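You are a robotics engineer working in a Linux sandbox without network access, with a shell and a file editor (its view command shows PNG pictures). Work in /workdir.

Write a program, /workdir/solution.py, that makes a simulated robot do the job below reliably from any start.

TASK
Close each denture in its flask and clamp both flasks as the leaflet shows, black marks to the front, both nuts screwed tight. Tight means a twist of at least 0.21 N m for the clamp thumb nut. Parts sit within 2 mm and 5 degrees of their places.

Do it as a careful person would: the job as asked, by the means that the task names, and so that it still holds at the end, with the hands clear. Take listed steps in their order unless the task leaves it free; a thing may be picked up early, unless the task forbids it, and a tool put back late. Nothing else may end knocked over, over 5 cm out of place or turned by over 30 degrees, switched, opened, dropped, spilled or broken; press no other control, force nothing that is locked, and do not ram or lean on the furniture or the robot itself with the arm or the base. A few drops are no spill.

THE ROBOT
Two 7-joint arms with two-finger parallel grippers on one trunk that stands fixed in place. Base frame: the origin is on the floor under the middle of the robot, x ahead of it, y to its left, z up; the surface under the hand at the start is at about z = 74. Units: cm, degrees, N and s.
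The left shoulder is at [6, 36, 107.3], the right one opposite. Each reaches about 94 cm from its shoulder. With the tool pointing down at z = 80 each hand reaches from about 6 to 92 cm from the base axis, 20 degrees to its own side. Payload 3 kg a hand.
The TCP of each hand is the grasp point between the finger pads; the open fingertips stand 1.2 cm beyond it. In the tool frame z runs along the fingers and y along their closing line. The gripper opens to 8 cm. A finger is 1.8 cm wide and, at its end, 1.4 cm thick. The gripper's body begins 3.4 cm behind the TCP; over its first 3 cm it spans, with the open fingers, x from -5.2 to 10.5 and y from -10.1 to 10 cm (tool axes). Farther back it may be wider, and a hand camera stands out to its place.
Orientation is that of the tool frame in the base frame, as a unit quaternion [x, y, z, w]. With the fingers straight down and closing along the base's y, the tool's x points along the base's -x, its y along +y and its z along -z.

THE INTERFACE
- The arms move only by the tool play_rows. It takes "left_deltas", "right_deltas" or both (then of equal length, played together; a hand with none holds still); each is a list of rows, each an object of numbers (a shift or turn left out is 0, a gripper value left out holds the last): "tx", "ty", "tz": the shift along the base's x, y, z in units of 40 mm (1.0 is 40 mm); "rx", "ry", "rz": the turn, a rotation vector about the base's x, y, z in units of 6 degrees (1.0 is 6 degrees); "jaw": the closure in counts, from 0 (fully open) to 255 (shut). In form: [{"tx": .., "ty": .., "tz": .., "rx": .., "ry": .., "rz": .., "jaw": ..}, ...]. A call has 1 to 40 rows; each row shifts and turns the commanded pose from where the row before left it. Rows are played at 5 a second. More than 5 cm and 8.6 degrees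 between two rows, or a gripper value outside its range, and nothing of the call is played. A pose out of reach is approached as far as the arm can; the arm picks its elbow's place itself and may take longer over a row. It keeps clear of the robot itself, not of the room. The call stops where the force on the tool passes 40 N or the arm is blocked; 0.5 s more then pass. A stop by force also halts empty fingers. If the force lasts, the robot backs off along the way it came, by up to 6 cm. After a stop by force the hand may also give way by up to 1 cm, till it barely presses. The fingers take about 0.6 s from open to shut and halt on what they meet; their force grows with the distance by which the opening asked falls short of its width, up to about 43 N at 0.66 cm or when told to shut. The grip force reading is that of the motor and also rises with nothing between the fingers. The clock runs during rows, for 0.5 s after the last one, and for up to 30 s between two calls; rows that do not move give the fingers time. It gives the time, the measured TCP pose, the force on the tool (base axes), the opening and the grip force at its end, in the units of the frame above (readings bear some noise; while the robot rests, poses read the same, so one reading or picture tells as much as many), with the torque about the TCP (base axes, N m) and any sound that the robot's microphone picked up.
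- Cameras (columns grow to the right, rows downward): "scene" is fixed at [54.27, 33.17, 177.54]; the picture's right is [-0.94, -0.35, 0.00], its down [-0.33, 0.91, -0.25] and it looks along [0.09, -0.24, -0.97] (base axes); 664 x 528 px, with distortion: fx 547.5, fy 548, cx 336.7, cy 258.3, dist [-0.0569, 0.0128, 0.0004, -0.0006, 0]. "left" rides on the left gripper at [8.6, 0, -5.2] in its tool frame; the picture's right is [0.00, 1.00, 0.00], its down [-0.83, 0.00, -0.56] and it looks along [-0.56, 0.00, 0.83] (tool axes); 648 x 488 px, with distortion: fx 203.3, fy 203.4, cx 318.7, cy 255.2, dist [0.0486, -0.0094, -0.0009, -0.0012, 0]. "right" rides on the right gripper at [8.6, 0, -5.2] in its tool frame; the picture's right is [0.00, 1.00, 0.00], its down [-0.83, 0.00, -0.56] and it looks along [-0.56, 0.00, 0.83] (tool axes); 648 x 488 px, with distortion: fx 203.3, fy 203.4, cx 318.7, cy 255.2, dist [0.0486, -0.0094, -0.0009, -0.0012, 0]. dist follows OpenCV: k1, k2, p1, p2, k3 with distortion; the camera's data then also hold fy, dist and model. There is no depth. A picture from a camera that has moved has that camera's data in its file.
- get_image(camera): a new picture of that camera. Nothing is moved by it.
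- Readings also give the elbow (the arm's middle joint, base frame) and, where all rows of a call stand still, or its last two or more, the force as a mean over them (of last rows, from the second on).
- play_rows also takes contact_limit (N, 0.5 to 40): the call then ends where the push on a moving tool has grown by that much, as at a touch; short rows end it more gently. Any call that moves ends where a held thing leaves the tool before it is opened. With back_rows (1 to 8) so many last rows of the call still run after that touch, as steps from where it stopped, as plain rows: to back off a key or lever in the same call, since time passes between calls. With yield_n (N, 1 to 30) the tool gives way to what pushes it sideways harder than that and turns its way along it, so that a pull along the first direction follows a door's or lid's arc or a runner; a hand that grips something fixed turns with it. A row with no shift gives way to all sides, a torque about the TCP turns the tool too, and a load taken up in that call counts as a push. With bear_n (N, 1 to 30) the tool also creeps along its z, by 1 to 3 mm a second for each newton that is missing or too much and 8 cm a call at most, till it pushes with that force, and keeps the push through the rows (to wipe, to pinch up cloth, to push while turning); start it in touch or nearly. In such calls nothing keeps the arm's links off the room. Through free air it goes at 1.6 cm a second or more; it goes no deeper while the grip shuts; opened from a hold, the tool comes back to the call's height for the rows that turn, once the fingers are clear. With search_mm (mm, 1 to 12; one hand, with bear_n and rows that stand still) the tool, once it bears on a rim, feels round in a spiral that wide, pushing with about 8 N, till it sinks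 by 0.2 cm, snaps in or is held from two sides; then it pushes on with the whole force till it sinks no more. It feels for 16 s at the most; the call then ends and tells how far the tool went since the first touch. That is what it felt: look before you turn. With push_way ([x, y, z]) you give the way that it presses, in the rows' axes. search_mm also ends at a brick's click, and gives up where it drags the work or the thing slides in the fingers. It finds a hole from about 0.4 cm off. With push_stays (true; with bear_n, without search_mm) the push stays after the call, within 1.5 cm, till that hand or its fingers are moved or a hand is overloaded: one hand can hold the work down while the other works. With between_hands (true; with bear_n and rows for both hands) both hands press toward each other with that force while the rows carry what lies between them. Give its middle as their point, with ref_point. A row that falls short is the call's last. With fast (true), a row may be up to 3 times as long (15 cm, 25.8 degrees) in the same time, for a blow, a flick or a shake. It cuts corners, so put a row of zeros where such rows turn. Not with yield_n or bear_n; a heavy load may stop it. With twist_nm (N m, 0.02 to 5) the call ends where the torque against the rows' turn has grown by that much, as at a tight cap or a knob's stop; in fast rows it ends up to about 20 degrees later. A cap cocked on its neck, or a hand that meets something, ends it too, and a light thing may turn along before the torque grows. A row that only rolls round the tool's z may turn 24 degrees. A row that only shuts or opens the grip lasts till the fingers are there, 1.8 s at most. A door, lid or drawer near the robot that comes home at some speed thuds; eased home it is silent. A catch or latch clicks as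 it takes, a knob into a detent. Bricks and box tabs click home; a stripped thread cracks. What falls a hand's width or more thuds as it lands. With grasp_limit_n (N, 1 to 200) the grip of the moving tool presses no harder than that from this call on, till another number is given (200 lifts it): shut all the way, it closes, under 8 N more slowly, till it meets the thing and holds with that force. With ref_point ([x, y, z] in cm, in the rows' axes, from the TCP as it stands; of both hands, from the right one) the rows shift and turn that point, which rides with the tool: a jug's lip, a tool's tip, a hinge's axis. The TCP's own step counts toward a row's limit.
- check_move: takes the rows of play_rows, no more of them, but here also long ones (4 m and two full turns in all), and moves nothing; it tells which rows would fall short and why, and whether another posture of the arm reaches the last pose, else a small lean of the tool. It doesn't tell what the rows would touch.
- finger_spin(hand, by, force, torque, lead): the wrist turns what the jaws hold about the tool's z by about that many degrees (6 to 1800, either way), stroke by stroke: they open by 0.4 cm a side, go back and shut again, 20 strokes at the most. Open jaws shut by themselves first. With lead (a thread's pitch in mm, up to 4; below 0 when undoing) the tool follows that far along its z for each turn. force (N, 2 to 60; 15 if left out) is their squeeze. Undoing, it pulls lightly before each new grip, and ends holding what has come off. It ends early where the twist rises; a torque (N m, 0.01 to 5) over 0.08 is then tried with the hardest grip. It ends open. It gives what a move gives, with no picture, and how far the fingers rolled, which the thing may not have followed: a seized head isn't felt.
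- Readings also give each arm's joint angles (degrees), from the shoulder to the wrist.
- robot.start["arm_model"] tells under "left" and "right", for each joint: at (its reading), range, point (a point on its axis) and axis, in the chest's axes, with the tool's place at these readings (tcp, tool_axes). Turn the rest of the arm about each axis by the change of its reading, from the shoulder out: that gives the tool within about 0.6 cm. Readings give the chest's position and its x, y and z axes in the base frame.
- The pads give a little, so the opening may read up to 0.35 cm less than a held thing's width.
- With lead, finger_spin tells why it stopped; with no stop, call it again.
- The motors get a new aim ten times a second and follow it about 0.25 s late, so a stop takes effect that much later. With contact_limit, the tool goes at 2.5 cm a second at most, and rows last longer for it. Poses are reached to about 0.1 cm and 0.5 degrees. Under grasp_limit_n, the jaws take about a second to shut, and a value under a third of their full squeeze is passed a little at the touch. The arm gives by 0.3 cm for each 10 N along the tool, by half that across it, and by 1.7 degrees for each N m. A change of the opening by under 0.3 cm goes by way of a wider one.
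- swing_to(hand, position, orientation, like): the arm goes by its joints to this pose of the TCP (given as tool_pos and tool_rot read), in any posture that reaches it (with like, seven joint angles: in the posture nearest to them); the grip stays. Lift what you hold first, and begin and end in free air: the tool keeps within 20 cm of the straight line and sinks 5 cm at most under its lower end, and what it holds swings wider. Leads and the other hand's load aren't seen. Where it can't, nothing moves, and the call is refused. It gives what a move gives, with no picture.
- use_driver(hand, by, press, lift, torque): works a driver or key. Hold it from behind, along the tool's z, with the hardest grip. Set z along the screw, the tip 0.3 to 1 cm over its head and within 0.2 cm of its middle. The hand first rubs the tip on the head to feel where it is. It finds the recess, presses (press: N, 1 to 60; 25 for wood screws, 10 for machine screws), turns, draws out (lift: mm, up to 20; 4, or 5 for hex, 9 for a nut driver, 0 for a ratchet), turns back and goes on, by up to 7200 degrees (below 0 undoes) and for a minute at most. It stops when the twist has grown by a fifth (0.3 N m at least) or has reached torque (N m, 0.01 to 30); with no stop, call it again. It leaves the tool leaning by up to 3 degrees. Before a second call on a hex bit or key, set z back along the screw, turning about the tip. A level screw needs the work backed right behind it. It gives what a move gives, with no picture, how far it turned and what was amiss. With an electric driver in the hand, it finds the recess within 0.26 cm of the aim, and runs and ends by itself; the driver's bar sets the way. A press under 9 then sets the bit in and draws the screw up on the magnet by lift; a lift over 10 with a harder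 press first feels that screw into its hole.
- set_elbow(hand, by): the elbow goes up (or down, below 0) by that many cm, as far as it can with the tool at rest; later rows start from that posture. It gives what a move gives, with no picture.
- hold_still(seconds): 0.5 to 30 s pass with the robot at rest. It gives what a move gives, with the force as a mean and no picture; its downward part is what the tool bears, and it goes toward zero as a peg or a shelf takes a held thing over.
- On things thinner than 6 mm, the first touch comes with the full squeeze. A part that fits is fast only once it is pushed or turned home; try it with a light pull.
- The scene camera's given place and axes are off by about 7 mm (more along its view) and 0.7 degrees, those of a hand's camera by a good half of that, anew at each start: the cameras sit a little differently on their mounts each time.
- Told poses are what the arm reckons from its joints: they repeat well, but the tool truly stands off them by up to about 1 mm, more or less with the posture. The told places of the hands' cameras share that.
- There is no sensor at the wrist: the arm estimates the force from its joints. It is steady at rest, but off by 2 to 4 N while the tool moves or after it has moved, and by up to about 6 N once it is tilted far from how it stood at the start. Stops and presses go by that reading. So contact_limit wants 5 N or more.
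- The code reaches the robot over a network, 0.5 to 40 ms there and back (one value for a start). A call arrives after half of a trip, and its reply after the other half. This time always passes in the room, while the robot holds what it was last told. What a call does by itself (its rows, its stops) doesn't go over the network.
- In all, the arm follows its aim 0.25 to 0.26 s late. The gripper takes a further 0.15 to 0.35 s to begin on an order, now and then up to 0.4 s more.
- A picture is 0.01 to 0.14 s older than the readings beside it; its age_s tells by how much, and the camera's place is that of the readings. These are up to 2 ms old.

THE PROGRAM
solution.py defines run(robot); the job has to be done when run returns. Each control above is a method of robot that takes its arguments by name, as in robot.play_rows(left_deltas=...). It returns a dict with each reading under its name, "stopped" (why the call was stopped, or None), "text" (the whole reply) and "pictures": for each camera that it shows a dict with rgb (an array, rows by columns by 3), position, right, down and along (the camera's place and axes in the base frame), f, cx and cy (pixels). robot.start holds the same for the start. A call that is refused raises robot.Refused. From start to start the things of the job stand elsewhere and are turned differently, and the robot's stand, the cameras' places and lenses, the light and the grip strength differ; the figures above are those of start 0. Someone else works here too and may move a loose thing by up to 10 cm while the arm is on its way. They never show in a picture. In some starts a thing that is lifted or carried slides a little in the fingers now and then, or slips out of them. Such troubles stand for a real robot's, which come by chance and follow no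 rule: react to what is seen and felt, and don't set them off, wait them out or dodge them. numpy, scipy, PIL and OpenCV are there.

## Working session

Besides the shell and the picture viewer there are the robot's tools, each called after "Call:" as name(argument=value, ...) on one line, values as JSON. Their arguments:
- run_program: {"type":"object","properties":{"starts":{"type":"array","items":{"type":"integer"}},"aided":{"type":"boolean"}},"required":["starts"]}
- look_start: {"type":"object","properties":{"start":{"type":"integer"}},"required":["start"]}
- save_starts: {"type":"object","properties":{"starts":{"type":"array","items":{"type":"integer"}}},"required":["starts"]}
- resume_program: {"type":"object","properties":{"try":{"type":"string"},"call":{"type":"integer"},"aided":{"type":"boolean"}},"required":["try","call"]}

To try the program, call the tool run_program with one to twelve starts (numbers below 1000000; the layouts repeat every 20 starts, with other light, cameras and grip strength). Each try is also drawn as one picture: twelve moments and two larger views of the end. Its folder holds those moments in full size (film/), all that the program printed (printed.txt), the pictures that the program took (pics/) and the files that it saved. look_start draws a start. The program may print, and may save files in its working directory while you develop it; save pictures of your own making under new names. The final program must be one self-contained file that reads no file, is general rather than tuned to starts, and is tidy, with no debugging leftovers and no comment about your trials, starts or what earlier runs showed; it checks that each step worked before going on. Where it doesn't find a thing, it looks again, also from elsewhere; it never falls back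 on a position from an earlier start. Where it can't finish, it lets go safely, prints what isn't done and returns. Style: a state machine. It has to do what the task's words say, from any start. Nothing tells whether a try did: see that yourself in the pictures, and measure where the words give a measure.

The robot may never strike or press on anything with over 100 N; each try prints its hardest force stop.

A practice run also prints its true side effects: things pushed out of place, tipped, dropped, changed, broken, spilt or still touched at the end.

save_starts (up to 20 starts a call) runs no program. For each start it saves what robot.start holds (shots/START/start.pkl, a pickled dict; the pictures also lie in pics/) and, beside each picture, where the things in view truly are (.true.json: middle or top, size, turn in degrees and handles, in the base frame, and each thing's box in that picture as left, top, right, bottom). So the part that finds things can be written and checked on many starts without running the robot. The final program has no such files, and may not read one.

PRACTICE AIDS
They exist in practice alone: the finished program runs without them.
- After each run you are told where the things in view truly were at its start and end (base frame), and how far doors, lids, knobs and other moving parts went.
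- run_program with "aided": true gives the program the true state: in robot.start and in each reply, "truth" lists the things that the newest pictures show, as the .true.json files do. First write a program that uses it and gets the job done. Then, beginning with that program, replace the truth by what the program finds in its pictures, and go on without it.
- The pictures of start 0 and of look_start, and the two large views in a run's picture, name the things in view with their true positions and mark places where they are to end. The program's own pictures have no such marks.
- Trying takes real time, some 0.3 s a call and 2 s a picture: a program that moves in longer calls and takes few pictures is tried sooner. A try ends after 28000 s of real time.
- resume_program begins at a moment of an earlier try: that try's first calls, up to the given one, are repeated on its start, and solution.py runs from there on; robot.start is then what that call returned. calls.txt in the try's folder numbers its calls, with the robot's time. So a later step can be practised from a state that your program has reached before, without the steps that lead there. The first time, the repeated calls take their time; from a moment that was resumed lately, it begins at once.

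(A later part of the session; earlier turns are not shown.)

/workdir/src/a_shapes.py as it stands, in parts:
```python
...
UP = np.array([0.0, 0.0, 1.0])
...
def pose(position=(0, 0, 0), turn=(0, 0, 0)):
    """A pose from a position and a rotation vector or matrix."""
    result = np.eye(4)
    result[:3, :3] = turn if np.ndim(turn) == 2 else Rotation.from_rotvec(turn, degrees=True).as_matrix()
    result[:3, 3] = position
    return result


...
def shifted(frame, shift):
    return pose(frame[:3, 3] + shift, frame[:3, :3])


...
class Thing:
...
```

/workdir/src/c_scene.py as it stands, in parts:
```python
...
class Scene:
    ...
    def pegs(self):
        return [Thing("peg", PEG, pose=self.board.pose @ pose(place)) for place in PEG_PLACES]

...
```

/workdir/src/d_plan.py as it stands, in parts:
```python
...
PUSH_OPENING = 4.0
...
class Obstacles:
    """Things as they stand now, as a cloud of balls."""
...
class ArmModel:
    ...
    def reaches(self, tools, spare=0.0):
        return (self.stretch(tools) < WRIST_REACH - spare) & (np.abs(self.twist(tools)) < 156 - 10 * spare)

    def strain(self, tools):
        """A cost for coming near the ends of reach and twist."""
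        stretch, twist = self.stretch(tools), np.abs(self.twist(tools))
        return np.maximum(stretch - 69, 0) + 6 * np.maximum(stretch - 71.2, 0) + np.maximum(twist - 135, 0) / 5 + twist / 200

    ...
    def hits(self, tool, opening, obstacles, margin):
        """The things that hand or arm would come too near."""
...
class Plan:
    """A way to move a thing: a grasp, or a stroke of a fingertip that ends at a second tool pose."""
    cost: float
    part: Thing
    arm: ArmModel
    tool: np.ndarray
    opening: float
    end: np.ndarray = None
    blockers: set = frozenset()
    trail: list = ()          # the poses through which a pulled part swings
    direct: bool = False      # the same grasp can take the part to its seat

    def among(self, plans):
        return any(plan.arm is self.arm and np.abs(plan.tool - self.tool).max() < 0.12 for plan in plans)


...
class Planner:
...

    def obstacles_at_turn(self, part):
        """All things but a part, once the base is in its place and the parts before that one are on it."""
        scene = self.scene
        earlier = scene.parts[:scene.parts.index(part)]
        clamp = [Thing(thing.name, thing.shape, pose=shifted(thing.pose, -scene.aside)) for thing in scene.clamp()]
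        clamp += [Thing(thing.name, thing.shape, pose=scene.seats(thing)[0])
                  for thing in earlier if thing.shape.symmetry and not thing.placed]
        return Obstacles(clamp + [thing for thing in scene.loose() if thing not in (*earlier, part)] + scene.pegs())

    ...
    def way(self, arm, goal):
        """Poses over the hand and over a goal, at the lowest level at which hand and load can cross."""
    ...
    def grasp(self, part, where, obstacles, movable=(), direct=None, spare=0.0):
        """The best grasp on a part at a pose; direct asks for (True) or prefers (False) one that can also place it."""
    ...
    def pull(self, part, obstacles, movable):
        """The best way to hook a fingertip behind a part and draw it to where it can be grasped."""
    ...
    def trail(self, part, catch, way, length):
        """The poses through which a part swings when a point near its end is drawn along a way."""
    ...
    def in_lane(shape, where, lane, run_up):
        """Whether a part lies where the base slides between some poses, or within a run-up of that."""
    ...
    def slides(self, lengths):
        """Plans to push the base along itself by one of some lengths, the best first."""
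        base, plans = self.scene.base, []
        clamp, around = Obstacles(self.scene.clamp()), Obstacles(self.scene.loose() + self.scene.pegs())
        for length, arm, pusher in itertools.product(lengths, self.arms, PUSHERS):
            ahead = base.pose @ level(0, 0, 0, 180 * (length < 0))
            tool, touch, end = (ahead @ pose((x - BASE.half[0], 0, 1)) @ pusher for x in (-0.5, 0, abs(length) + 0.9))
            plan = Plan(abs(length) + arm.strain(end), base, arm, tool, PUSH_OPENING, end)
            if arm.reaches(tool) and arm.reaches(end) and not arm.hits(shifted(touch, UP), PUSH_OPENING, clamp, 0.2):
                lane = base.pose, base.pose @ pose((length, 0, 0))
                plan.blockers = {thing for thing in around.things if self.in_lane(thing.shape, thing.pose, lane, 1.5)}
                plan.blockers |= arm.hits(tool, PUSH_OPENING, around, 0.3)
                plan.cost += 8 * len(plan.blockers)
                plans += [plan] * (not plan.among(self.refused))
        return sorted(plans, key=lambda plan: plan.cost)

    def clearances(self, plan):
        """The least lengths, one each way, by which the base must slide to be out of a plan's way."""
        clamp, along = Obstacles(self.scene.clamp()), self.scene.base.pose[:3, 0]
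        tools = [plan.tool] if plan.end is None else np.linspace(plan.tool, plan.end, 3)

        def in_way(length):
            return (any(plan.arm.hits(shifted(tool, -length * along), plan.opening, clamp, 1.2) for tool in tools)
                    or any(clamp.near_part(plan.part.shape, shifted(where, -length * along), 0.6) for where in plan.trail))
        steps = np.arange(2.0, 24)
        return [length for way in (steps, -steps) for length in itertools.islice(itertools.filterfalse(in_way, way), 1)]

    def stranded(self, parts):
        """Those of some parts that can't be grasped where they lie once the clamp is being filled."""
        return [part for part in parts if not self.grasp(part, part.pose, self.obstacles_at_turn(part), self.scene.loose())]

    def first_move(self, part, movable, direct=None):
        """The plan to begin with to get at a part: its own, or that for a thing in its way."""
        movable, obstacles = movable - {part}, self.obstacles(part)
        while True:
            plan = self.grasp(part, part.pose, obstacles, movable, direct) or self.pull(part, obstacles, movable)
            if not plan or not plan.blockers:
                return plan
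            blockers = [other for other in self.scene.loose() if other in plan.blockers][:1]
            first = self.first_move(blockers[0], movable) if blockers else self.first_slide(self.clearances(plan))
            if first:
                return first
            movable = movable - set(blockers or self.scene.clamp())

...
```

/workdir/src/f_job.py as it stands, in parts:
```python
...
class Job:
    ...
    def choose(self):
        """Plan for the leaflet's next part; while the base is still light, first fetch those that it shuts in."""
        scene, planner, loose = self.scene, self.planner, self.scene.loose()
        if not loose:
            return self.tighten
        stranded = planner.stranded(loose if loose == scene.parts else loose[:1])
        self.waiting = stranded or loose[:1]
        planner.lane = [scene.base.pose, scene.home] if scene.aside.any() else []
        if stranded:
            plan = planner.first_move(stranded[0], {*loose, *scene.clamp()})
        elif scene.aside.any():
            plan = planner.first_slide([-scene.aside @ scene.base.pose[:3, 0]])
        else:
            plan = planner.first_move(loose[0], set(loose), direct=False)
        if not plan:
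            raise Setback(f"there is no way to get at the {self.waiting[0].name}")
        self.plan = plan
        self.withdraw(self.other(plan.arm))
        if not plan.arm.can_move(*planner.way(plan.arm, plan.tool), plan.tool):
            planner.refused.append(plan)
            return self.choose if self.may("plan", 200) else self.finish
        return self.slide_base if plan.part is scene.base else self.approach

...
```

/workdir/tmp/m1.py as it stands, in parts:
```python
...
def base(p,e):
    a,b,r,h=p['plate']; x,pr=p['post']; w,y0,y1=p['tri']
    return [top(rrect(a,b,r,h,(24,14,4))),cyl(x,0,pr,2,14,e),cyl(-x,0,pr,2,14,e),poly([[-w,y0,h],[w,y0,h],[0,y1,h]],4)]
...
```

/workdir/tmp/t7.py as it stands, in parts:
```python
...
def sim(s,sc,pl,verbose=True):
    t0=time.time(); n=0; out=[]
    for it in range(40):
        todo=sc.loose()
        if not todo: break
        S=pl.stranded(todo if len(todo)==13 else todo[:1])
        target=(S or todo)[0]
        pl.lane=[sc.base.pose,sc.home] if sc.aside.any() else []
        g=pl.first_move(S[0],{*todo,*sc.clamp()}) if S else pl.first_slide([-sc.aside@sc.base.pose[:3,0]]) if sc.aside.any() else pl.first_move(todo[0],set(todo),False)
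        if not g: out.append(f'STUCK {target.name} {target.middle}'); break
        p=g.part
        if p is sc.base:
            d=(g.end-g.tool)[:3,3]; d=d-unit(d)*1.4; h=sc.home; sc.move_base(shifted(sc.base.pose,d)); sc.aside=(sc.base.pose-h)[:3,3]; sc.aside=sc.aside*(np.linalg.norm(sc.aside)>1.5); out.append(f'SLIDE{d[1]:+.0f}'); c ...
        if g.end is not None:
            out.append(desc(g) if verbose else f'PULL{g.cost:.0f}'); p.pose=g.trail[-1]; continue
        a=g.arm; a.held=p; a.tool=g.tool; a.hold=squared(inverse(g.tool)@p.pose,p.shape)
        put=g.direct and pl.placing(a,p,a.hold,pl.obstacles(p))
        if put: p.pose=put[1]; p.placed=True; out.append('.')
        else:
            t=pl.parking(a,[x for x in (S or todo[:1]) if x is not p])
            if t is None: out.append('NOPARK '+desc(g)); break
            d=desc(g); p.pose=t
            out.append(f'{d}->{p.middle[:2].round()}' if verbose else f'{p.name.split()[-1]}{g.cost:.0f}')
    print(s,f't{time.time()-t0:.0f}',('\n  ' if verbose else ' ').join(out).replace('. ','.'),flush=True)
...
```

```bash
cd /workdir && cat > tmp/a.py <<'E'
from tmp.ed import ed
ed('d',("    def clearances(","    def stranded"),"",
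("    def first_move(",None),'''    def taking(self, part, obstacles, movable, direct=None):
        return self.grasp(part, part.pose, obstacles, movable, direct) or self.pull(part, obstacles, movable)

    def first_move(self, part, movable, direct=None):
        """The plan to begin with to get at a part: its own, or that for a part in its way."""
        movable, obstacles = movable - {part}, self.obstacles(part)
        while (plan := self.taking(part, obstacles, movable, direct)) and plan.blockers:
            blocker = min(plan.blockers, key=self.scene.parts.index)
            if first := self.first_move(blocker, movable):
                return first
            movable = movable - {blocker}
        return plan

    def first_slide(self, slides):
        """The plan to begin with to slide the base in one of some ways: the push, or that for a part in its lane."""
        scene, loose = self.scene, self.scene.loose()
        for slide in slides:
            moves = [self.first_move(part, set(loose)) for part in loose if part in slide.blockers]
            if slide.blockers <= set(loose) and all(moves):
                self.lane = [scene.base.pose, scene.home, slide.trail[-1]]
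                return moves[0] if moves else slide
        return None

    def first_fetch(self, part):
        """The plan to begin with to get at a stranded part, with the base slid aside if that is easier."""
        scene, loose = self.scene, set(self.scene.loose()) - {part}
        along, others = scene.base.pose[:3, 0], [*loose, *scene.pegs()]
        unhindered, here = (self.taking(part, Obstacles(others + clamp), loose) for clamp in ([], scene.clamp()))
        least, worthwhile = here.cost if here else np.inf, []
        for slide in self.slides(np.arange(-21, 22, 3) - scene.aside @ along) if unhindered else ():
            if part in slide.blockers or slide.cost + unhindered.cost >= least:
                continue
            shift = (slide.trail[-1] - scene.base.pose)[:3, 3]
            plan = self.taking(part, Obstacles(others + self.clamp_at(shift - 0.8 * along) + self.clamp_at(shift + 0.8 * along)), loose)
            if plan and slide.cost + plan.cost < least:
                least, worthwhile = slide.cost + plan.cost, [slide] + worthwhile
        return self.first_slide(worthwhile) or self.first_move(part, loose)
''',
("    def obstacles_at_turn","        clamp += ["),'''    def clamp_at(self, shift):
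        return [Thing(thing.name, thing.shape, pose=shifted(thing.pose, shift)) for thing in self.scene.clamp()]

    def obstacles_at_turn(self, part):
        """All things but a part, once the base is in its place and the parts before that one are on it."""
        scene = self.scene
        earlier = scene.parts[:scene.parts.index(part)]
        clamp = self.clamp_at(-scene.aside)
''',
("            plan = Plan(abs(length)","        return sorted(plans"),'''            if arm.reaches(tool) and arm.reaches(end) and not arm.hits(shifted(touch, UP), PUSH_OPENING, clamp, 0.2):
                lane = [base.pose, base.pose @ pose((length, 0, 0))]
                blockers = {thing for thing in around.things if self.in_lane(thing.shape, thing.pose, lane, 1.5)}
                blockers |= arm.hits(tool, PUSH_OPENING, around, 0.3)
                cost = 15 + abs(length) + arm.strain(end) + 8 * len(blockers)
                plans.append(Plan(cost, base, arm, tool, PUSH_OPENING, end, blockers, lane))
''',"return sorted(plans, key=lambda plan: plan.cost)","return sorted((plan for plan in plans if not plan.among(self.refused)), key=lambda plan: plan.cost)",
"# the poses through which a pulled part swings","# the poses through which a stroke takes the thing")
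ed('f',"plan = planner.first_move(stranded[0], {*loose, *scene.clamp()})","plan = planner.first_fetch(stranded[0])",
"planner.first_slide([-scene.aside @ scene.base.pose[:3, 0]])","planner.first_slide(planner.slides([-scene.aside @ scene.base.pose[:3, 0]]))")
E
./py tmp/a.py; sed -i 's/pl.first_move(S\[0\],{\*todo,\*sc.clamp()})/pl.first_fetch(S[0])/; s/pl.first_slide(\[-sc.aside@sc.base.pose\[:3,0\]\])/pl.first_slide(pl.slides([-sc.aside@sc.base.pose[:3,0]]))/' tmp/t7.py
(timeout 570 ./py tmp/t7.py 'range(20,30)' > tmp/o1 2>&1 & timeout 570 ./py tmp/t7.py 'range(30,40)' > tmp/o2 2>&1; wait); cat tmp/o1 tmp/o2
```

```text
20 t26 PULL66 ..ring22 .cover26 .........nut21 .
21 t11 nut4 nut2 PULL64 .......cover24 ..spring36 .spring23 ...
22 t13 SLIDE+15 spring8 denture0 SLIDE-15 ...cover27 ..........
23 t26 cover0 SLIDE-6 bar24 SLIDE+6 bottom20 .........nut3 spring39 ...nut21 .
24 t36 cover0 SLIDE-9 cover9 SLIDE+9 ......ring20 .....nut33 .nut22 .
25 t16 ...cover20 .bottom26 ......spring35 .nut39 .nut22 .
26 t25 ring10 ....bottom20 .......nut33 .nut21 .
27 t49 bottom4 SLIDE-9 PULL51 cover5 SLIDE+9 ...cover20 .....bar29 .spring23 ...nut21 .
28 t18 cover0 SLIDE-9 PULL65 cover4 nut6 SLIDE+9 ......ring23 ....spring20 ...
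29 t34 bottom0 SLIDE+6 spring5 spring5 SLIDE-6 ..ring28 ..bottom20 ........nut21 .
30 t6 SLIDE+3 spring4 spring15 cover2 SLIDE-3 .............
31 t25 SLIDE+3 bottom23 SLIDE-3 ....bottom22 ...cover35 ....nut24 .nut21 .
32 t48 cover0 SLIDE+12 PULL54 bottom2 SLIDE-12 .denture34 .........spring21 .nut23 ..
33 t24 cover0 SLIDE+6 spring8 SLIDE-6 ....bottom33 ..ring20 ..bar28 ..spring37 .nut24 .nut22 .
34 t26 bottom0 SLIDE+12 spring13 SLIDE-12 ....bottom29 ...cover39 .bar70 ...nut26 .nut22 .
35 t21 spring8 .denture20 .......bar29 ....nut20 .
36 t29 SLIDE-3 ring21 SLIDE+3 .denture20 ........spring26 ..nut33 .nut22 .
37 t63 ring2 cover0 SLIDE+12 bottom24 SLIDE-12 spring10 .denture20 .......bar28 ..spring20 .nut23 ..
38 t31 cover0 SLIDE+6 spring9 SLIDE-6 ....bottom20 ......spring24 .nut23 .nut21 .
39 t22 ......ring25 ..bar24 .spring38 ...nut20 .
```

```bash
cd /workdir; EXTRA="MOST_SETBACKS=3; MOST_MOVES=8" ./build; cat > lg <<'E'
#!/bin/bash
# lg [glob] [width] : terse log of a try
cd /workdir; d=$(ls -d runs/${1:-*} | tail -1)
grep -v "^ *[0-9]*     " $d/log.txt | grep -vE "touch=False above=-?0.[01]|seen ERR| base s0.[6-9]" | sed -E 's/ true \[.*//; s/  +/ /g; s/flask //; s/F=.*//; s/-> approach//' | cut -c1-${2:-170}
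E
cat > ev <<'E'
#!/bin/bash
# ev glob : only the notable events of tries
cd /workdir; for d in runs/$1; do echo "== $d"; grep -E "SETBACK|REFUSED|MOVED|SEARCH|first touch|Error|File|out of reach|  check|PULL|end cpu|base s0.[0-5]|hold.* s0.[0-5]|CHECK.* s0.[0-5]" $d/log.txt | sed -E 's/ true \[.*//; s/  +/ /g; s/flask //; s/F=.*//; s/-> approach//; s/stopped in row . \(\w+ hand\): //; s/; the commanded.*//; s/, or is held from two sides//; s/play_rows .*first touch/ went/' | cut -c1-${2:-150}; done
E
chmod +x ev
```

```text
1650 solution.py
```

Call:
run_program(starts=[0,1,3,4,7,8,13,14], aided=true)

```text
start 0: the program ran to its end; ended at 1242 s after 602 calls; force stops 1, the hardest at 40 N; side effects: none; picture: runs/030_start0/film.png
truly, at the start (base frame, cm): brass flask bottom middle [58.7, 28.4, 76.1], turned 161.0 degrees; pink denture middle [73.5, 31.0, 75.6], turned -90.0 degrees; brass flask ring middle [85.4, 32.7, 76.2], turned -175.0 degrees; brass flask cover middle [84.2, 8.5, 75.6], turned -108.0 degrees; silver flask bottom middle [60.5, -10.8, 76.1], turned -93.0 degrees; red denture middle [72.2, -24.7, 75.6], turned -136.0 degrees; silver flask ring middle [56.4, -26.4, 76.2], turned -62.0 degrees; silver flask cover middle [69.8, -10.7, 75.6], turned 100.0 degrees; blue press bar middle [60.1, 5.0, 75.3], turned -37.0 degrees; yellow clamp spring middle [53.2, 19.0, 75.1], turned 129.0 degrees; yellow clamp spring middle [74.3, 25.6, 75.9], turned -111.0 degrees; clamp thumb nut middle [81.9, -13.5, 75.6], turned -172.0 degrees; clamp thumb nut middle [82.0, -18.5, 75.6], turned -90.0 degrees; grey parts board middle [71.0, 3.5, 75.0], turned -90.0 degrees; flask clamp base middle [74.0, 3.5, 83.0], turned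 -90.0 degrees; teal t-shirt middle [68.6, -50.0, 78.5], its own corners (two of the hem, then the upper outer ends) [[73.0, -36.4, 74.6], [70.4, -50.0, 74.5], [60.9, -41.4, 74.7], [76.5, -43.0, 74.5]], the middle of its top edge [67.7, -64.0, 75.3], 13% lying open
truly, at the end (base frame, cm): brass flask bottom middle [74.0, 3.4, 77.8], turned -90.0 degrees; brass flask ring middle [73.9, 3.4, 79.9], turned -90.0 degrees; brass flask cover middle [73.9, 3.4, 81.5], turned -90.0 degrees; silver flask bottom middle [74.0, 3.4, 83.0], turned -90.0 degrees; silver flask ring middle [74.0, 3.5, 85.1], turned -90.0 degrees; silver flask cover middle [74.0, 3.4, 86.7], turned -90.0 degrees; blue press bar middle [74.0, 3.4, 87.4], turned -91.0 degrees; yellow clamp spring middle [74.0, -2.8, 89.0], turned 36.0 degrees; yellow clamp spring middle [73.9, 9.7, 89.0], turned -128.0 degrees; clamp thumb nut middle [74.0, 9.7, 90.9], turned -131.0 degrees; clamp thumb nut middle [74.0, -2.7, 90.9], turned -130.0 degrees; teal t-shirt middle [68.6, -50.0, 78.5], its own corners (two of the hem, then the upper outer ends) [[73.0, -36.4, 74.6], [70.4, -50.0, 74.5], [60.9, -41.4, 74.7], [76.5, -43.0, 74.5]], the middle of its top edge [67.7, -64.0, 75.3], 13% lying open; folded teal t-shirt middle [75.2, 55.2, 76.9], turned -89.0 degrees; folded teal t-shirt middle [75.7, 55.7, 74.9], turned -91.0 degrees
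Both flasks are closed and clamped.

start 1: the program ran to its end; ended at 1258 s after 649 calls; force stops 0; side effects: none; picture: runs/030_start1/film.png
truly, at the start (base frame, cm): brass flask bottom middle [70.1, 25.2, 76.1], turned -137.0 degrees; pink denture middle [73.5, 36.0, 75.6], turned -90.0 degrees; brass flask ring middle [57.7, 36.4, 76.2], turned 52.0 degrees; brass flask cover middle [83.8, 34.5, 75.6], turned -141.0 degrees; silver flask bottom middle [71.7, -7.4, 76.1], turned 131.0 degrees; red denture middle [73.5, -19.0, 75.6], turned -90.0 degrees; silver flask ring middle [63.5, -20.0, 76.2], turned -90.0 degrees; silver flask cover middle [88.1, -5.8, 75.3], turned 88.0 degrees; blue press bar middle [59.5, 9.6, 75.3], turned 178.0 degrees; yellow clamp spring middle [90.5, 21.0, 75.1], turned -144.0 degrees; yellow clamp spring middle [55.1, 20.0, 75.1], turned 68.0 degrees; clamp thumb nut middle [82.0, -6.5, 75.6], turned -90.0 degrees; clamp thumb nut middle [82.0, -13.5, 75.6], turned -90.0 degrees; folded teal t-shirt middle [75.1, 60.3, 76.9], turned -89.0 degrees; folded teal t-shirt middle [75.7, 60.7, 74.9], turned -91.0 degrees; teal t-shirt middle [68.6, -45.0, 78.5], its own corners (two of the hem, then the upper outer ends) [[73.0, -31.4, 74.6], [70.5, -45.0, 74.5], [60.9, -36.4, 74.7], [76.5, -38.0, 74.5]], the middle of its top edge [67.7, -58.9, 75.3], 13% lying open
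truly, at the end (base frame, cm): brass flask bottom middle [73.9, 8.5, 77.8], turned -90.0 degrees; brass flask ring middle [73.9, 8.4, 79.9], turned -90.0 degrees; brass flask cover middle [73.9, 8.4, 81.5], turned -90.0 degrees; silver flask bottom middle [73.9, 8.4, 83.0], turned -90.0 degrees; silver flask ring middle [73.9, 8.4, 85.1], turned -90.0 degrees; silver flask cover middle [73.8, 8.4, 86.7], turned -90.0 degrees; blue press bar middle [73.9, 8.5, 87.4], turned 90.0 degrees; yellow clamp spring middle [73.9, 14.8, 89.0], turned -143.0 degrees; yellow clamp spring middle [74.0, 2.4, 89.0], turned 69.0 degrees; clamp thumb nut middle [74.0, 14.7, 90.9], turned 4.0 degrees; clamp thumb nut middle [74.0, 2.3, 90.9], turned -77.0 degrees; teal t-shirt middle [68.6, -45.0, 78.5], its own corners (two of the hem, then the upper outer ends) [[73.0, -31.4, 74.6], [70.5, -45.0, 74.5], [60.9, -36.4, 74.7], [76.5, -38.0, 74.5]], the middle of its top edge [67.7, -58.9, 75.3], 13% lying open; folded teal t-shirt middle [75.1, 60.3, 76.9], turned -89.0 degrees; folded teal t-shirt middle [75.7, 60.7, 74.9], turned -91.0 degrees; grey laundry basket middle [81.5, -45.0, 76.5], turned -90.0 degrees
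Both flasks are closed and clamped.

start 3: the program ran to its end; ended at 1543 s after 812 calls; force stops 1, the hardest at 40 N; side effects: none; picture: runs/030_start3/film.png
truly, at the start (base frame, cm): brass flask bottom middle [62.9, -6.9, 76.1], turned 91.0 degrees; pink denture middle [73.3, 33.1, 75.6], turned -145.0 degrees; brass flask ring middle [62.9, 8.4, 76.2], turned -11.0 degrees; brass flask cover middle [68.3, 19.5, 75.6], turned -4.0 degrees; silver flask bottom middle [59.9, -24.5, 76.1], turned -37.0 degrees; red denture middle [73.5, -24.0, 75.6], turned -90.0 degrees; silver flask ring middle [85.1, -25.5, 76.2], turned -167.0 degrees; silver flask cover middle [73.6, -10.9, 75.6], turned -157.0 degrees; blue press bar middle [85.5, 12.9, 75.3], turned 65.0 degrees; yellow clamp spring middle [83.3, -3.3, 75.9], turned -136.0 degrees; yellow clamp spring middle [53.9, 15.2, 75.1], turned -136.0 degrees; clamp thumb nut middle [83.5, -11.5, 75.6], turned -33.0 degrees; clamp thumb nut middle [82.0, -18.5, 75.6], turned -90.0 degrees; flask clamp base middle [74.0, 3.5, 83.0], turned -90.0 degrees; teal t-shirt middle [68.6, -50.0, 78.5], its own corners (two of the hem, then the upper outer ends) [[73.0, -36.4, 74.6], [70.4, -50.0, 74.5], [60.9, -41.4, 74.7], [76.5, -43.0, 74.5]], the middle of its top edge [67.7, -64.0, 75.3], 13% lying open; grey parts board middle [71.0, 3.5, 75.0], turned -90.0 degrees
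truly, at the end (base frame, cm): brass flask bottom middle [73.3, 3.4, 77.8], turned -91.0 degrees; brass flask ring middle [73.2, 3.5, 79.9], turned -90.0 degrees; brass flask cover middle [73.3, 3.5, 81.5], turned -90.0 degrees; silver flask bottom middle [73.3, 3.5, 83.0], turned -91.0 degrees; silver flask ring middle [73.3, 3.4, 85.1], turned -91.0 degrees; silver flask cover middle [73.3, 3.4, 86.7], turned -90.0 degrees; blue press bar middle [73.3, 3.4, 87.4], turned 89.0 degrees; yellow clamp spring middle [73.2, -2.8, 89.0], turned -133.0 degrees; yellow clamp spring middle [73.4, 9.5, 89.0], turned 177.0 degrees; clamp thumb nut middle [73.4, 9.6, 90.9], turned -42.0 degrees; clamp thumb nut middle [73.2, -2.8, 90.9], turned -130.0 degrees; teal t-shirt middle [68.6, -50.0, 78.5], its own corners (two of the hem, then the upper outer ends) [[73.0, -36.4, 74.6], [70.4, -50.0, 74.5], [60.9, -41.4, 74.7], [76.5, -43.0, 74.5]], the middle of its top edge [67.7, -64.0, 75.3], 13% lying open; folded teal t-shirt middle [75.2, 55.2, 76.9], turned -89.0 degrees; folded teal t-shirt middle [75.7, 55.7, 74.9], turned -91.0 degrees
Setback: the blue press bar isn't in the fingers as it should be
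Setback: the right arm stopped: stopped in row 1 (right hand): the force on the tool passed its limit at 40 N (the readings are from after the stop); the commanded pose is now the measured one
Both flasks are closed and clamped.

start 4: the program ran to its end; ended at 113 s after 62 calls; force stops 0; side effects: none; picture: runs/030_start4/film.png
truly, at the start (base frame, cm): brass flask bottom middle [55.3, 32.5, 76.0], turned -98.0 degrees; pink denture middle [73.5, 36.0, 75.6], turned -90.0 degrees; brass flask ring middle [70.6, 27.1, 76.2], turned 22.0 degrees; brass flask cover middle [86.1, 12.8, 75.6], turned -174.0 degrees; silver flask bottom middle [56.8, -7.9, 76.1], turned 17.0 degrees; red denture middle [74.7, -21.0, 75.6], turned -40.0 degrees; silver flask ring middle [65.2, -19.4, 76.2], turned 54.0 degrees; silver flask cover middle [73.5, -8.0, 75.6], turned -90.0 degrees; blue press bar middle [58.5, 6.2, 75.3], turned 28.0 degrees; yellow clamp spring middle [56.3, 18.4, 75.9], turned 119.0 degrees; yellow clamp spring middle [62.5, 19.4, 75.9], turned -84.0 degrees; clamp thumb nut middle [82.9, -3.6, 75.6], turned 120.0 degrees; clamp thumb nut middle [84.0, -18.2, 75.6], turned 167.0 degrees; grey parts board middle [71.0, 8.5, 75.0], turned -90.0 degrees; flask clamp base middle [74.0, 8.5, 83.0], turned -90.0 degrees
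truly, at the end (base frame, cm): brass flask bottom middle [55.3, 32.5, 76.0], turned -98.0 degrees; pink denture middle [73.5, 36.0, 75.6], turned -90.0 degrees; brass flask ring middle [70.6, 27.1, 76.2], turned 22.0 degrees; brass flask cover middle [86.1, 12.8, 75.6], turned -174.0 degrees; silver flask bottom middle [56.8, -7.9, 76.1], turned 17.0 degrees; red denture middle [74.7, -21.0, 75.6], turned -40.0 degrees; silver flask ring middle [65.2, -19.4, 76.2], turned 54.0 degrees; silver flask cover middle [73.4, -8.0, 75.6], turned -90.0 degrees; blue press bar middle [58.5, 6.2, 75.3], turned 28.0 degrees; yellow clamp spring middle [56.3, 18.4, 75.9], turned 119.0 degrees; yellow clamp spring middle [62.5, 19.4, 75.9], turned -84.0 degrees; clamp thumb nut middle [82.9, -3.6, 75.6], turned 120.0 degrees; clamp thumb nut middle [84.0, -18.2, 75.6], turned 167.0 degrees; teal t-shirt middle [68.6, -45.0, 78.5], its own corners (two of the hem, then the upper outer ends) [[73.0, -31.4, 74.6], [70.5, -45.0, 74.5], [60.9, -36.4, 74.7], [76.5, -38.0, 74.5]], the middle of its top edge [67.7, -58.9, 75.3], 13% lying open; folded teal t-shirt middle [75.1, 60.3, 76.9], turned -89.0 degrees; folded teal t-shirt middle [75.7, 60.7, 74.9], turned -91.0 degrees
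Not done: not in the clamp are brass flask bottom, pink denture, brass flask ring, brass flask cover, silver flask bottom, red denture, silver flask ring, silver flask cover, blue press bar, yellow spring, yellow spring, black nut, black nut
Not done: the nuts aren't both tight.

start 7: the program ran to its end; ended at 1469 s after 740 calls; force stops 0; side effects: none; picture: runs/030_start7/film.png
truly, at the start (base frame, cm): brass flask bottom middle [58.7, 16.8, 76.1], turned -161.0 degrees; pink denture middle [73.5, 31.0, 75.6], turned -90.0 degrees; brass flask ring middle [59.1, 32.6, 76.2], turned 6.0 degrees; brass flask cover middle [71.2, 19.2, 75.6], turned 125.0 degrees; silver flask bottom middle [71.6, -10.6, 76.1], turned 171.0 degrees; red denture middle [73.5, -24.0, 75.6], turned -90.0 degrees; silver flask ring middle [66.4, -27.3, 76.2], turned -88.0 degrees; silver flask cover middle [86.1, 7.8, 75.6], turned -54.0 degrees; blue press bar middle [62.0, 3.5, 75.3], turned -90.0 degrees; yellow clamp spring middle [55.0, 5.4, 75.1], turned -40.0 degrees; yellow clamp spring middle [85.0, 31.5, 75.9], turned -172.0 degrees; clamp thumb nut middle [82.0, -11.5, 75.6], turned -90.0 degrees; clamp thumb nut middle [82.0, -18.5, 75.6], turned -90.0 degrees; teal t-shirt middle [68.6, -50.0, 78.5], its own corners (two of the hem, then the upper outer ends) [[73.0, -36.4, 74.6], [70.4, -50.0, 74.5], [60.9, -41.4, 74.7], [76.5, -43.0, 74.5]], the middle of its top edge [67.7, -64.0, 75.3], 13% lying open; grey parts board middle [71.0, 3.5, 75.0], turned -90.0 degrees; flask clamp base middle [74.0, 3.5, 83.0], turned -90.0 degrees
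truly, at the end (base frame, cm): brass flask bottom middle [73.8, 3.6, 77.8], turned -91.0 degrees; brass flask ring middle [73.8, 3.5, 79.9], turned -91.0 degrees; brass flask cover middle [73.8, 3.5, 81.5], turned -91.0 degrees; silver flask bottom middle [73.9, 3.6, 83.0], turned -91.0 degrees; silver flask ring middle [73.9, 3.5, 85.1], turned -91.0 degrees; silver flask cover middle [73.9, 3.5, 86.7], turned -91.0 degrees; blue press bar middle [73.9, 3.6, 87.4], turned -92.0 degrees; yellow clamp spring middle [73.7, -2.6, 89.0], turned -74.0 degrees; yellow clamp spring middle [73.9, 9.8, 89.0], turned -175.0 degrees; clamp thumb nut middle [74.0, 9.8, 90.9], turned -130.0 degrees; clamp thumb nut middle [73.7, -2.6, 90.9], turned -173.0 degrees; teal t-shirt middle [68.6, -50.0, 78.5], its own corners (two of the hem, then the upper outer ends) [[73.0, -36.4, 74.6], [70.4, -50.0, 74.5], [60.9, -41.4, 74.7], [76.5, -43.0, 74.5]], the middle of its top edge [67.7, -64.0, 75.3], 13% lying open; folded teal t-shirt middle [75.2, 55.2, 76.9], turned -89.0 degrees; folded teal t-shirt middle [75.7, 55.7, 74.9], turned -91.0 degrees
Setback: the right arm stopped: stopped in row 6 (right hand): the held thing left the tool; the commanded pose is now the measured one
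Both flasks are closed and clamped.

start 8: the program ran to its end; ended at 184 s after 111 calls; force stops 0; side effects: none; picture: runs/030_start8/film.png
truly, at the start (base frame, cm): brass flask bottom middle [60.1, 14.2, 76.1], turned 2.0 degrees; pink denture middle [73.5, 26.0, 75.6], turned -90.0 degrees; brass flask ring middle [63.5, 27.0, 76.2], turned -90.0 degrees; brass flask cover middle [87.3, 3.0, 75.4], turned -89.0 degrees; silver flask bottom middle [57.5, -18.0, 76.1], turned -118.0 degrees; red denture middle [73.5, -29.0, 75.6], turned -90.0 degrees; silver flask ring middle [57.0, -33.1, 76.2], turned -163.0 degrees; silver flask cover middle [73.5, -18.0, 75.6], turned -90.0 degrees; blue press bar middle [57.8, -2.1, 75.3], turned 118.0 degrees; yellow clamp spring middle [77.2, 19.2, 75.9], turned 50.0 degrees; yellow clamp spring middle [76.8, 13.9, 75.9], turned 142.0 degrees; clamp thumb nut middle [83.2, -7.7, 75.6], turned -96.0 degrees; clamp thumb nut middle [82.8, -25.1, 75.6], turned -86.0 degrees; flask clamp base middle [74.0, -1.5, 83.0], turned -90.0 degrees; grey parts board middle [71.0, -1.5, 75.0], turned -90.0 degrees; folded teal t-shirt middle [75.1, 50.3, 76.9], turned -89.0 degrees
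truly, at the end (base frame, cm): brass flask bottom middle [60.1, 14.2, 76.1], turned 2.0 degrees; pink denture middle [73.5, 26.0, 75.6], turned -90.0 degrees; brass flask ring middle [63.5, 27.0, 76.2], turned -90.0 degrees; brass flask cover middle [82.8, 5.1, 75.6], turned -52.0 degrees; silver flask bottom middle [57.5, -18.0, 76.1], turned -118.0 degrees; red denture middle [73.5, -29.0, 75.6], turned -90.0 degrees; silver flask ring middle [57.0, -33.1, 76.2], turned -163.0 degrees; silver flask cover middle [64.7, -24.9, 75.6], turned -90.0 degrees; blue press bar middle [57.8, -2.1, 75.3], turned 118.0 degrees; yellow clamp spring middle [77.2, 19.2, 75.9], turned 50.0 degrees; yellow clamp spring middle [76.8, 13.9, 75.9], turned 142.0 degrees; clamp thumb nut middle [83.2, -7.7, 75.6], turned -96.0 degrees; clamp thumb nut middle [82.8, -25.1, 75.6], turned -86.0 degrees; teal t-shirt middle [68.6, -55.0, 78.5], its own corners (two of the hem, then the upper outer ends) [[73.0, -41.4, 74.6], [70.5, -55.0, 74.5], [60.9, -46.4, 74.7], [76.5, -48.0, 74.5]], the middle of its top edge [67.7, -68.9, 75.3], 13% lying open; folded teal t-shirt middle [75.1, 50.3, 76.9], turned -89.0 degrees; folded teal t-shirt middle [75.7, 50.7, 74.9], turned -91.0 degrees
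Not done: not in the clamp are brass flask bottom, pink denture, brass flask ring, brass flask cover, silver flask bottom, red denture, silver flask ring, silver flask cover, blue press bar, yellow spring, yellow spring, black nut, black nut
Not done: the nuts aren't both tight.

start 13: the program ran to its end; ended at 897 s after 589 calls; force stops 0; side effects: none; picture: runs/030_start13/film.png
truly, at the start (base frame, cm): brass flask bottom middle [55.6, 26.3, 76.0], turned -15.0 degrees; pink denture middle [73.5, 36.0, 75.6], turned -90.0 degrees; brass flask ring middle [81.9, 37.5, 76.2], turned 83.0 degrees; brass flask cover middle [73.5, 25.0, 75.6], turned -90.0 degrees; silver flask bottom middle [62.8, 12.1, 76.1], turned 82.0 degrees; red denture middle [73.5, -19.0, 75.6], turned -90.0 degrees; silver flask ring middle [57.5, -22.4, 76.2], turned 63.0 degrees; silver flask cover middle [73.5, -8.0, 75.6], turned -90.0 degrees; blue press bar middle [54.5, 6.8, 75.0], turned -94.0 degrees; yellow clamp spring middle [84.0, 0.1, 75.9], turned 100.0 degrees; yellow clamp spring middle [94.3, 33.5, 75.1], turned -7.0 degrees; clamp thumb nut middle [80.7, -4.7, 75.6], turned 66.0 degrees; clamp thumb nut middle [82.0, -13.5, 75.6], turned -90.0 degrees; teal t-shirt middle [68.6, -45.0, 78.5], its own corners (two of the hem, then the upper outer ends) [[73.0, -31.4, 74.6], [70.5, -45.0, 74.5], [60.9, -36.4, 74.7], [76.5, -38.0, 74.5]], the middle of its top edge [67.7, -58.9, 75.3], 13% lying open; flask clamp base middle [74.0, 8.5, 83.0], turned -90.0 degrees; grey parts board middle [71.0, 8.5, 75.0], turned -90.0 degrees
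truly, at the end (base frame, cm): brass flask bottom middle [73.9, 8.5, 77.8], turned -90.0 degrees; brass flask ring middle [73.9, 8.4, 79.9], turned -90.0 degrees; brass flask cover middle [73.9, 8.4, 81.5], turned -90.0 degrees; silver flask bottom middle [63.4, 9.8, 76.1], turned -92.0 degrees; red denture middle [73.5, -19.0, 75.6], turned -90.0 degrees; silver flask ring middle [57.5, -22.4, 76.2], turned 63.0 degrees; silver flask cover middle [73.5, -8.0, 75.6], turned -90.0 degrees; blue press bar middle [54.5, 6.8, 75.0], turned -94.0 degrees; yellow clamp spring middle [66.1, 0.8, 75.9], turned 110.0 degrees; yellow clamp spring middle [94.3, 33.5, 75.1], turned -7.0 degrees; clamp thumb nut middle [80.7, -4.7, 75.6], turned 66.0 degrees; clamp thumb nut middle [82.0, -13.5, 75.6], turned -90.0 degrees; teal t-shirt middle [68.6, -45.0, 78.5], its own corners (two of the hem, then the upper outer ends) [[73.0, -31.4, 74.6], [70.5, -45.0, 74.5], [60.9, -36.4, 74.7], [76.5, -38.0, 74.5]], the middle of its top edge [67.7, -58.9, 75.3], 13% lying open; folded teal t-shirt middle [75.1, 60.3, 76.9], turned -89.0 degrees; folded teal t-shirt middle [75.7, 60.7, 74.9], turned -91.0 degrees; grey laundry basket middle [81.5, -45.0, 76.5], turned -90.0 degrees
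Setback: the left arm stopped: stopped in row 2 (left hand): the held thing left the tool; the commanded pose is now the measured one
Setback: the left arm stopped: stopped in row 11 (left hand): the held thing left the tool; the commanded pose is now the measured one
Not found: silver flask bottom
Not found: silver flask bottom
Not found: silver flask bottom
Setback: the right arm didn't get there
Setback: the right arm didn't get there
Not done: not in the clamp are silver flask bottom, red denture, silver flask ring, silver flask cover, blue press bar, yellow spring, yellow spring, black nut, black nut
Not done: the nuts aren't both tight.

start 14: the program ran to its end; ended at 889 s after 576 calls; force stops 0; side effects: none; picture: runs/030_start14/film.png
truly, at the start (base frame, cm): brass flask bottom middle [77.3, 27.2, 76.1], turned 31.0 degrees; pink denture middle [73.5, 36.0, 75.6], turned -90.0 degrees; brass flask ring middle [63.5, 37.0, 76.2], turned -90.0 degrees; brass flask cover middle [75.7, -7.1, 75.6], turned -86.0 degrees; silver flask bottom middle [61.3, 12.1, 76.1], turned 83.0 degrees; red denture middle [73.5, -19.0, 75.6], turned -90.0 degrees; silver flask ring middle [56.5, -16.9, 76.2], turned 39.0 degrees; silver flask cover middle [86.9, 14.2, 75.5], turned 113.0 degrees; blue press bar middle [53.5, -0.7, 74.5], turned 89.0 degrees; yellow clamp spring middle [65.4, -5.7, 75.9], turned 129.0 degrees; yellow clamp spring middle [87.5, 3.0, 75.1], turned -134.0 degrees; clamp thumb nut middle [83.8, -6.4, 75.6], turned 79.0 degrees; clamp thumb nut middle [82.3, -16.3, 75.6], turned -146.0 degrees; grey parts board middle [71.0, 8.5, 75.0], turned -90.0 degrees; flask clamp base middle [74.0, 8.5, 83.0], turned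 -90.0 degrees; teal t-shirt middle [68.6, -45.0, 78.5], its own corners (two of the hem, then the upper outer ends) [[73.0, -31.4, 74.6], [70.4, -45.0, 74.5], [60.9, -36.4, 74.7], [76.5, -38.0, 74.5]], the middle of its top edge [67.7, -59.0, 75.3], 13% lying open
truly, at the end (base frame, cm): brass flask bottom middle [74.1, 8.6, 77.8], turned -91.0 degrees; brass flask ring middle [74.0, 8.6, 79.9], turned -91.0 degrees; brass flask cover middle [74.0, 8.6, 81.5], turned -91.0 degrees; silver flask bottom middle [74.0, 8.6, 83.0], turned -91.0 degrees; silver flask ring middle [74.0, 8.6, 85.1], turned -91.0 degrees; silver flask cover middle [74.0, 8.7, 86.7], turned -91.0 degrees; blue press bar middle [67.7, 8.8, 76.3], turned 89.0 degrees; yellow clamp spring middle [65.4, -5.7, 75.9], turned 129.0 degrees; yellow clamp spring middle [83.9, 35.9, 75.9], turned -78.0 degrees; clamp thumb nut middle [83.8, -6.4, 75.6], turned 79.0 degrees; clamp thumb nut middle [82.3, -16.3, 75.6], turned -146.0 degrees; teal t-shirt middle [68.6, -45.0, 78.5], its own corners (two of the hem, then the upper outer ends) [[73.0, -31.4, 74.6], [70.4, -45.0, 74.5], [60.9, -36.4, 74.7], [76.5, -38.0, 74.5]], the middle of its top edge [67.7, -59.0, 75.3], 13% lying open; folded teal t-shirt middle [75.2, 60.2, 76.9], turned -89.0 degrees; folded teal t-shirt middle [75.7, 60.7, 74.9], turned -91.0 degrees; grey laundry basket middle [81.5, -45.0, 76.5], turned -90.0 degrees
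Setback: the brass flask bottom isn't where it was
Not done: not in the clamp are blue press bar, yellow spring, yellow spring, black nut, black nut
Not done: the nuts aren't both tight.
```

```bash
cd /workdir; ./ev '030_*'
```

```text
== runs/030_start0
 46 CHOOSE brass cover [84.2 8.5 75.3] c66 left PULL[-2.7 4.6] yrp[120. -0. 50.] [-3.2 0.7 2.6] o0.0 [] f8.8 
 65 CHOOSE brass cover [84. 9.6 74.9] c52 left PULL[-2.3 2.3] yrp[-135. 2. -2.] [5.8 2.7 2.3] o8.0 [] f0.0 
 140  went: [-0.11, 0.11, -0.25]']
 140 SEARCH it sank and bears again
 145 CHECK pink denture [-0.1 -0.07 0.11 0.43 1.01 2.51] s0.53 ERR [-0.11 0.1 0.11] yaw 1.5 tilt 1.1/0
 276  went: [-0.3, -0.03, -0.27]']
 276 SEARCH None
 305  went: [-0.16, -0.12, -0.39]']
 305 SEARCH the force on the tool passed its limit at 40 N (the readings are from after the stop)
 602 end cpu55
== runs/030_start1
 57 hold [-0.09 -0.01 1.53] pitch 8.0 w2.99 s0.34 ERR [0.4 0.12 0.02] yaw 0.0 tilt 4.0/0
 65 CHOOSE silver cover [88. -5.9 75. ] c64 right PULL[-5.1 -1.4] yrp[-165. -2. 36.] [-3.5 -0.9 2.6] o0.0 [] f7.2 
 268  went: [-0.14, -0.49, -0.27]']
 268 SEARCH it sank and bears again
 273 CHECK red denture [ 0.43 -0.17 0.06 1.45 -1.79 0.72] s0.59 ERR [-0.05 -0.22 0.06] yaw -0.0 tilt 2.3/0
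 300  went: [-0.25, -0.16, -0.61]']
 300 SEARCH it sank and bears again
 319 hold [ 0.18 -0.01 1.56] pitch 11.8 w3.08 s0.45 ERR [0.14 0.12 0.04] yaw 0.0 tilt 0.5/0
 379  went: [-0.12, -0.06, -0.52]']
 379 SEARCH it sank and bears again
 649 end cpu54
== runs/030_start13
 66 CHOOSE clamp base [74. 8.5 75.6] c21 right PULL[-0. 7.4] yrp[ 90. 0. -11.] [ 9.6 -2.7 2. ] o4.0 [] f9.5 -> slide_base
 100 CHOOSE clamp base [74.1 14.8 75.6] c21 left PULL[-0.2 -7.7] yrp[-91. -0. -11.] [-9.6 -2.7 2. ] o4.0 [] f9.5 -> slide_base
 171 CHECK pink denture [-0.08 -0.06 0.04 0.36 1.58 1.69] s0.55 ERR [-0.05 0.12 0.04] yaw 1.7 tilt 1.6/0
 193 hold [0.05 0.16 1.93] pitch 3.8 w5.77 s0.41 ERR [0.15 0.4 0.48] yaw 0.9 tilt 7.8/7
 196 hold [-0.18 -0.03 2.23] pitch 3.5 w5.77 s0.53 ERR [-0. 0.24 0.15] yaw 1.4 tilt 7.2/7
 221 hold [-0.42 0.06 1.64] pitch 0.7 w5.77 s0.56 ERR [-0.01 0.06 -0.06] yaw 0.1 tilt 3.5/0
 269 hold [-0.91 -0.21 2.66] pitch 13.2 w5.85 s0.42 ERR [-0.14 0.17 -0.07] yaw 0.9 tilt 8.3/0
 292 SETBACK the left arm stopped: the held thing left the tool
 357 hold [-0.31 -0.13 1.93] pitch 0.3 w5.77 s0.37 ERR [-0.15 0.14 0.42] yaw 0.3 tilt 7.1/7
 365  went: [-0.04, 0.26, -0.54]']
 365 SEARCH it sank and bears again
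 381  went: [-0.27, -0.27, -0.04]']
 381 SEARCH None
 388 SETBACK the left arm stopped: stopped in row 11 (left hand): the held thing left the tool
 392 MOVED silver bottom [[63.0, 20.3, 78.0], [66.6, 8.5, 84.6]] -> [63.4, 9.8, 76.1]
 554 SETBACK the right arm didn't get there
 588 SETBACK the right arm didn't get there
 589 end cpu78
== runs/030_start14
 51 MOVED brass bottom [[77.3, 27.2, 76.1]] -> [69.8, 21.7, 76.1]
 51 SETBACK the brass bottom isn't where it was
 138 CHOOSE clamp base [73.9 8.4 75.6] c34 left PULL[ -0.1 -19.4] yrp[-90. -0. -11.] [-9.6 2.7 2. ] o4.0 [] f8.5 -> slide_base
 171 CHOOSE clamp base [ 73.7 -10. 75.6] c34 right PULL[ 0.5 19.8] yrp[ 89. 0. -11.] [9.6 2.7 2. ] o4.0 [] f8.5 -> slide_base
 354 hold [-0.24 0.12 2.23] pitch 3.1 w5.92 s0.21 ERR [-0.09 -0.3 -0.09] yaw -0.4 tilt 9.5/0
 548  went: [-0.14, 0.17, -0.02]']
 548 SEARCH None
 559  went: [-0.12, -0.06, 0.0]']
 559 SEARCH None
 571  went: [-0.16, 0.17, 0.0]']
 571 SEARCH None
 576 end cpu60
== runs/030_start3
 67 CHOOSE clamp base [73.9 3.5 75.6] c24 left PULL[ -0. -10.4] yrp[-90. 0. -11.] [-9.6 -2.7 2. ] o4.0 [] f9.2 -> slide_base
 91 SETBACK the blue press bar isn't in the fingers as it should be
 137 CHOOSE blue press bar [86.2 12.8 75.2] c75 left PULL[-3.1 1.1] yrp[161. 3. 35.] [ 5.6 -3.1 1.8] o0.0 [] f0.0 
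 152 CHOOSE clamp base [74. -5.7 75.6] c27 right PULL[-0.3 13.5] yrp[ 91. 0. -11.] [ 9.6 -2.7 2. ] o4.0 [] f9.2 -> slide_base
 191 CHOOSE clamp base [73.8 6.2 75.6] c18 left PULL[-0. -4.2] yrp[-90. 0. -11.] [-9.6 2.7 2. ] o4.0 [] f9.2 -> slide_base
 283 CHECK pink denture [-0.09 -0.03 0.06 1.04 2.07 1.56] s0.56 ERR [-0.11 0.29 0.06] yaw 1.4 tilt 2.3/0
 364 hold [-2.73 0. 1.73] pitch 0.2 w5.8 s0.00 ERR [ 0.05 -0.05 -0.03] yaw 0.4 tilt 0.2/0
 418  went: [-0.12, 0.07, -0.13]']
 418 SEARCH None
 423 CHECK red denture [-0.04 -0.19 0.15 1.01 -1.69 0.19] s0.53 ERR [-0.08 -0.09 0.15] yaw 0.2 tilt 2.0/0
 438 hold [-1.6 0. 1.83] pitch 0.3 w5.78 s0.00 ERR [-0.03 -0.03 -0.02] yaw 0.5 tilt 0.2/0
 442 hold [-1.6 0. 1.83] pitch 0.3 w5.78 s0.00 ERR [ 0.05 -0.08 0.01] yaw 0.0 tilt 0.2/0
 601 SETBACK the right arm stopped: the force on the tool passed its limit at 40 N (the readings are from after the stop)
 686 hold [0.15 0.01 1.51] pitch 12.1 w2.99 s0.41 ERR [0.17 0.12 0. ] yaw 0.0 tilt 0.1/0
 812 end cpu82
== runs/030_start4
 62 end cpu31
== runs/030_start7
 57 hold [-2.84 -0. 1.71] pitch 0.1 w5.8 s0.00 ERR [-0.02 0. -0.04] yaw -0.1 tilt 0.3/0
 58 SETBACK the right arm stopped: the held thing left the tool
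 63 MOVED silver bottom [[71.6, -10.6, 76.1], [71.5, -10.7, 78.1]] -> [69.8, -10.9, 76.1]
 116 hold [-1.59 0. 1.7 ] pitch 0.1 w5.8 s0.00 ERR [-0.03 -0.03 -0.04] yaw 0.2 tilt 0.2/0
 125 CHOOSE clamp base [73.9 3.4 75.6] c24 left PULL[ -0. -10.4] yrp[-90. 0. -11.] [-9.6 -2.7 2. ] o4.0 [] f9.2 -> slide_base
 140 CHOOSE silver cover [86. 7.7 75.2] c51 left PULL[-3.3 0. ] yrp[-90. 3. 0.] [-5.8 -2.8 1.5] o8.0 [] f18.1 
 174 CHOOSE clamp base [74. -5.8 75.6] c24 right PULL[-0.2 10.7] yrp[ 91. 0. -11.] [ 9.6 -2.7 2. ] o4.0 [] f9.2 -> slide_base
 247 CHECK pink denture [-0.07 -0.07 0.09 0.21 1.09 1.38] s0.58 ERR [-0.15 0.13 0.09] yaw 1.6 tilt 1.1/0
 328  went: [-0.19, -0.19, -0.06]']
 328 SEARCH None
 396  went: [-0.12, -0.31, 0.02]']
 396 SEARCH it sank and bears again
 442  went: [-0.06, -0.11, -0.62]']
 442 SEARCH it sank and bears again
 637 hold [0.14 0.03 1.48] pitch 12.0 w3.11 s0.49 ERR [0.01 0.04 0.04] yaw 0.0 tilt 0.2/0
 740 end cpu107
== runs/030_start8
 65 CHOOSE clamp base [74. -1.5 75.6] c24 left PULL[ -0. -10.4] yrp[-90. 0. -11.] [-9.6 -2.7 2. ] o4.0 [] f8.9 -> slide_base
 82 CHOOSE brass cover [87.3 3. 74.9] c65 left PULL[-8. 2.1] yrp[165. 3. 40.] [-3.6 0.9 2.6] o0.0 [] f24.3 
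 111 end cpu32
```

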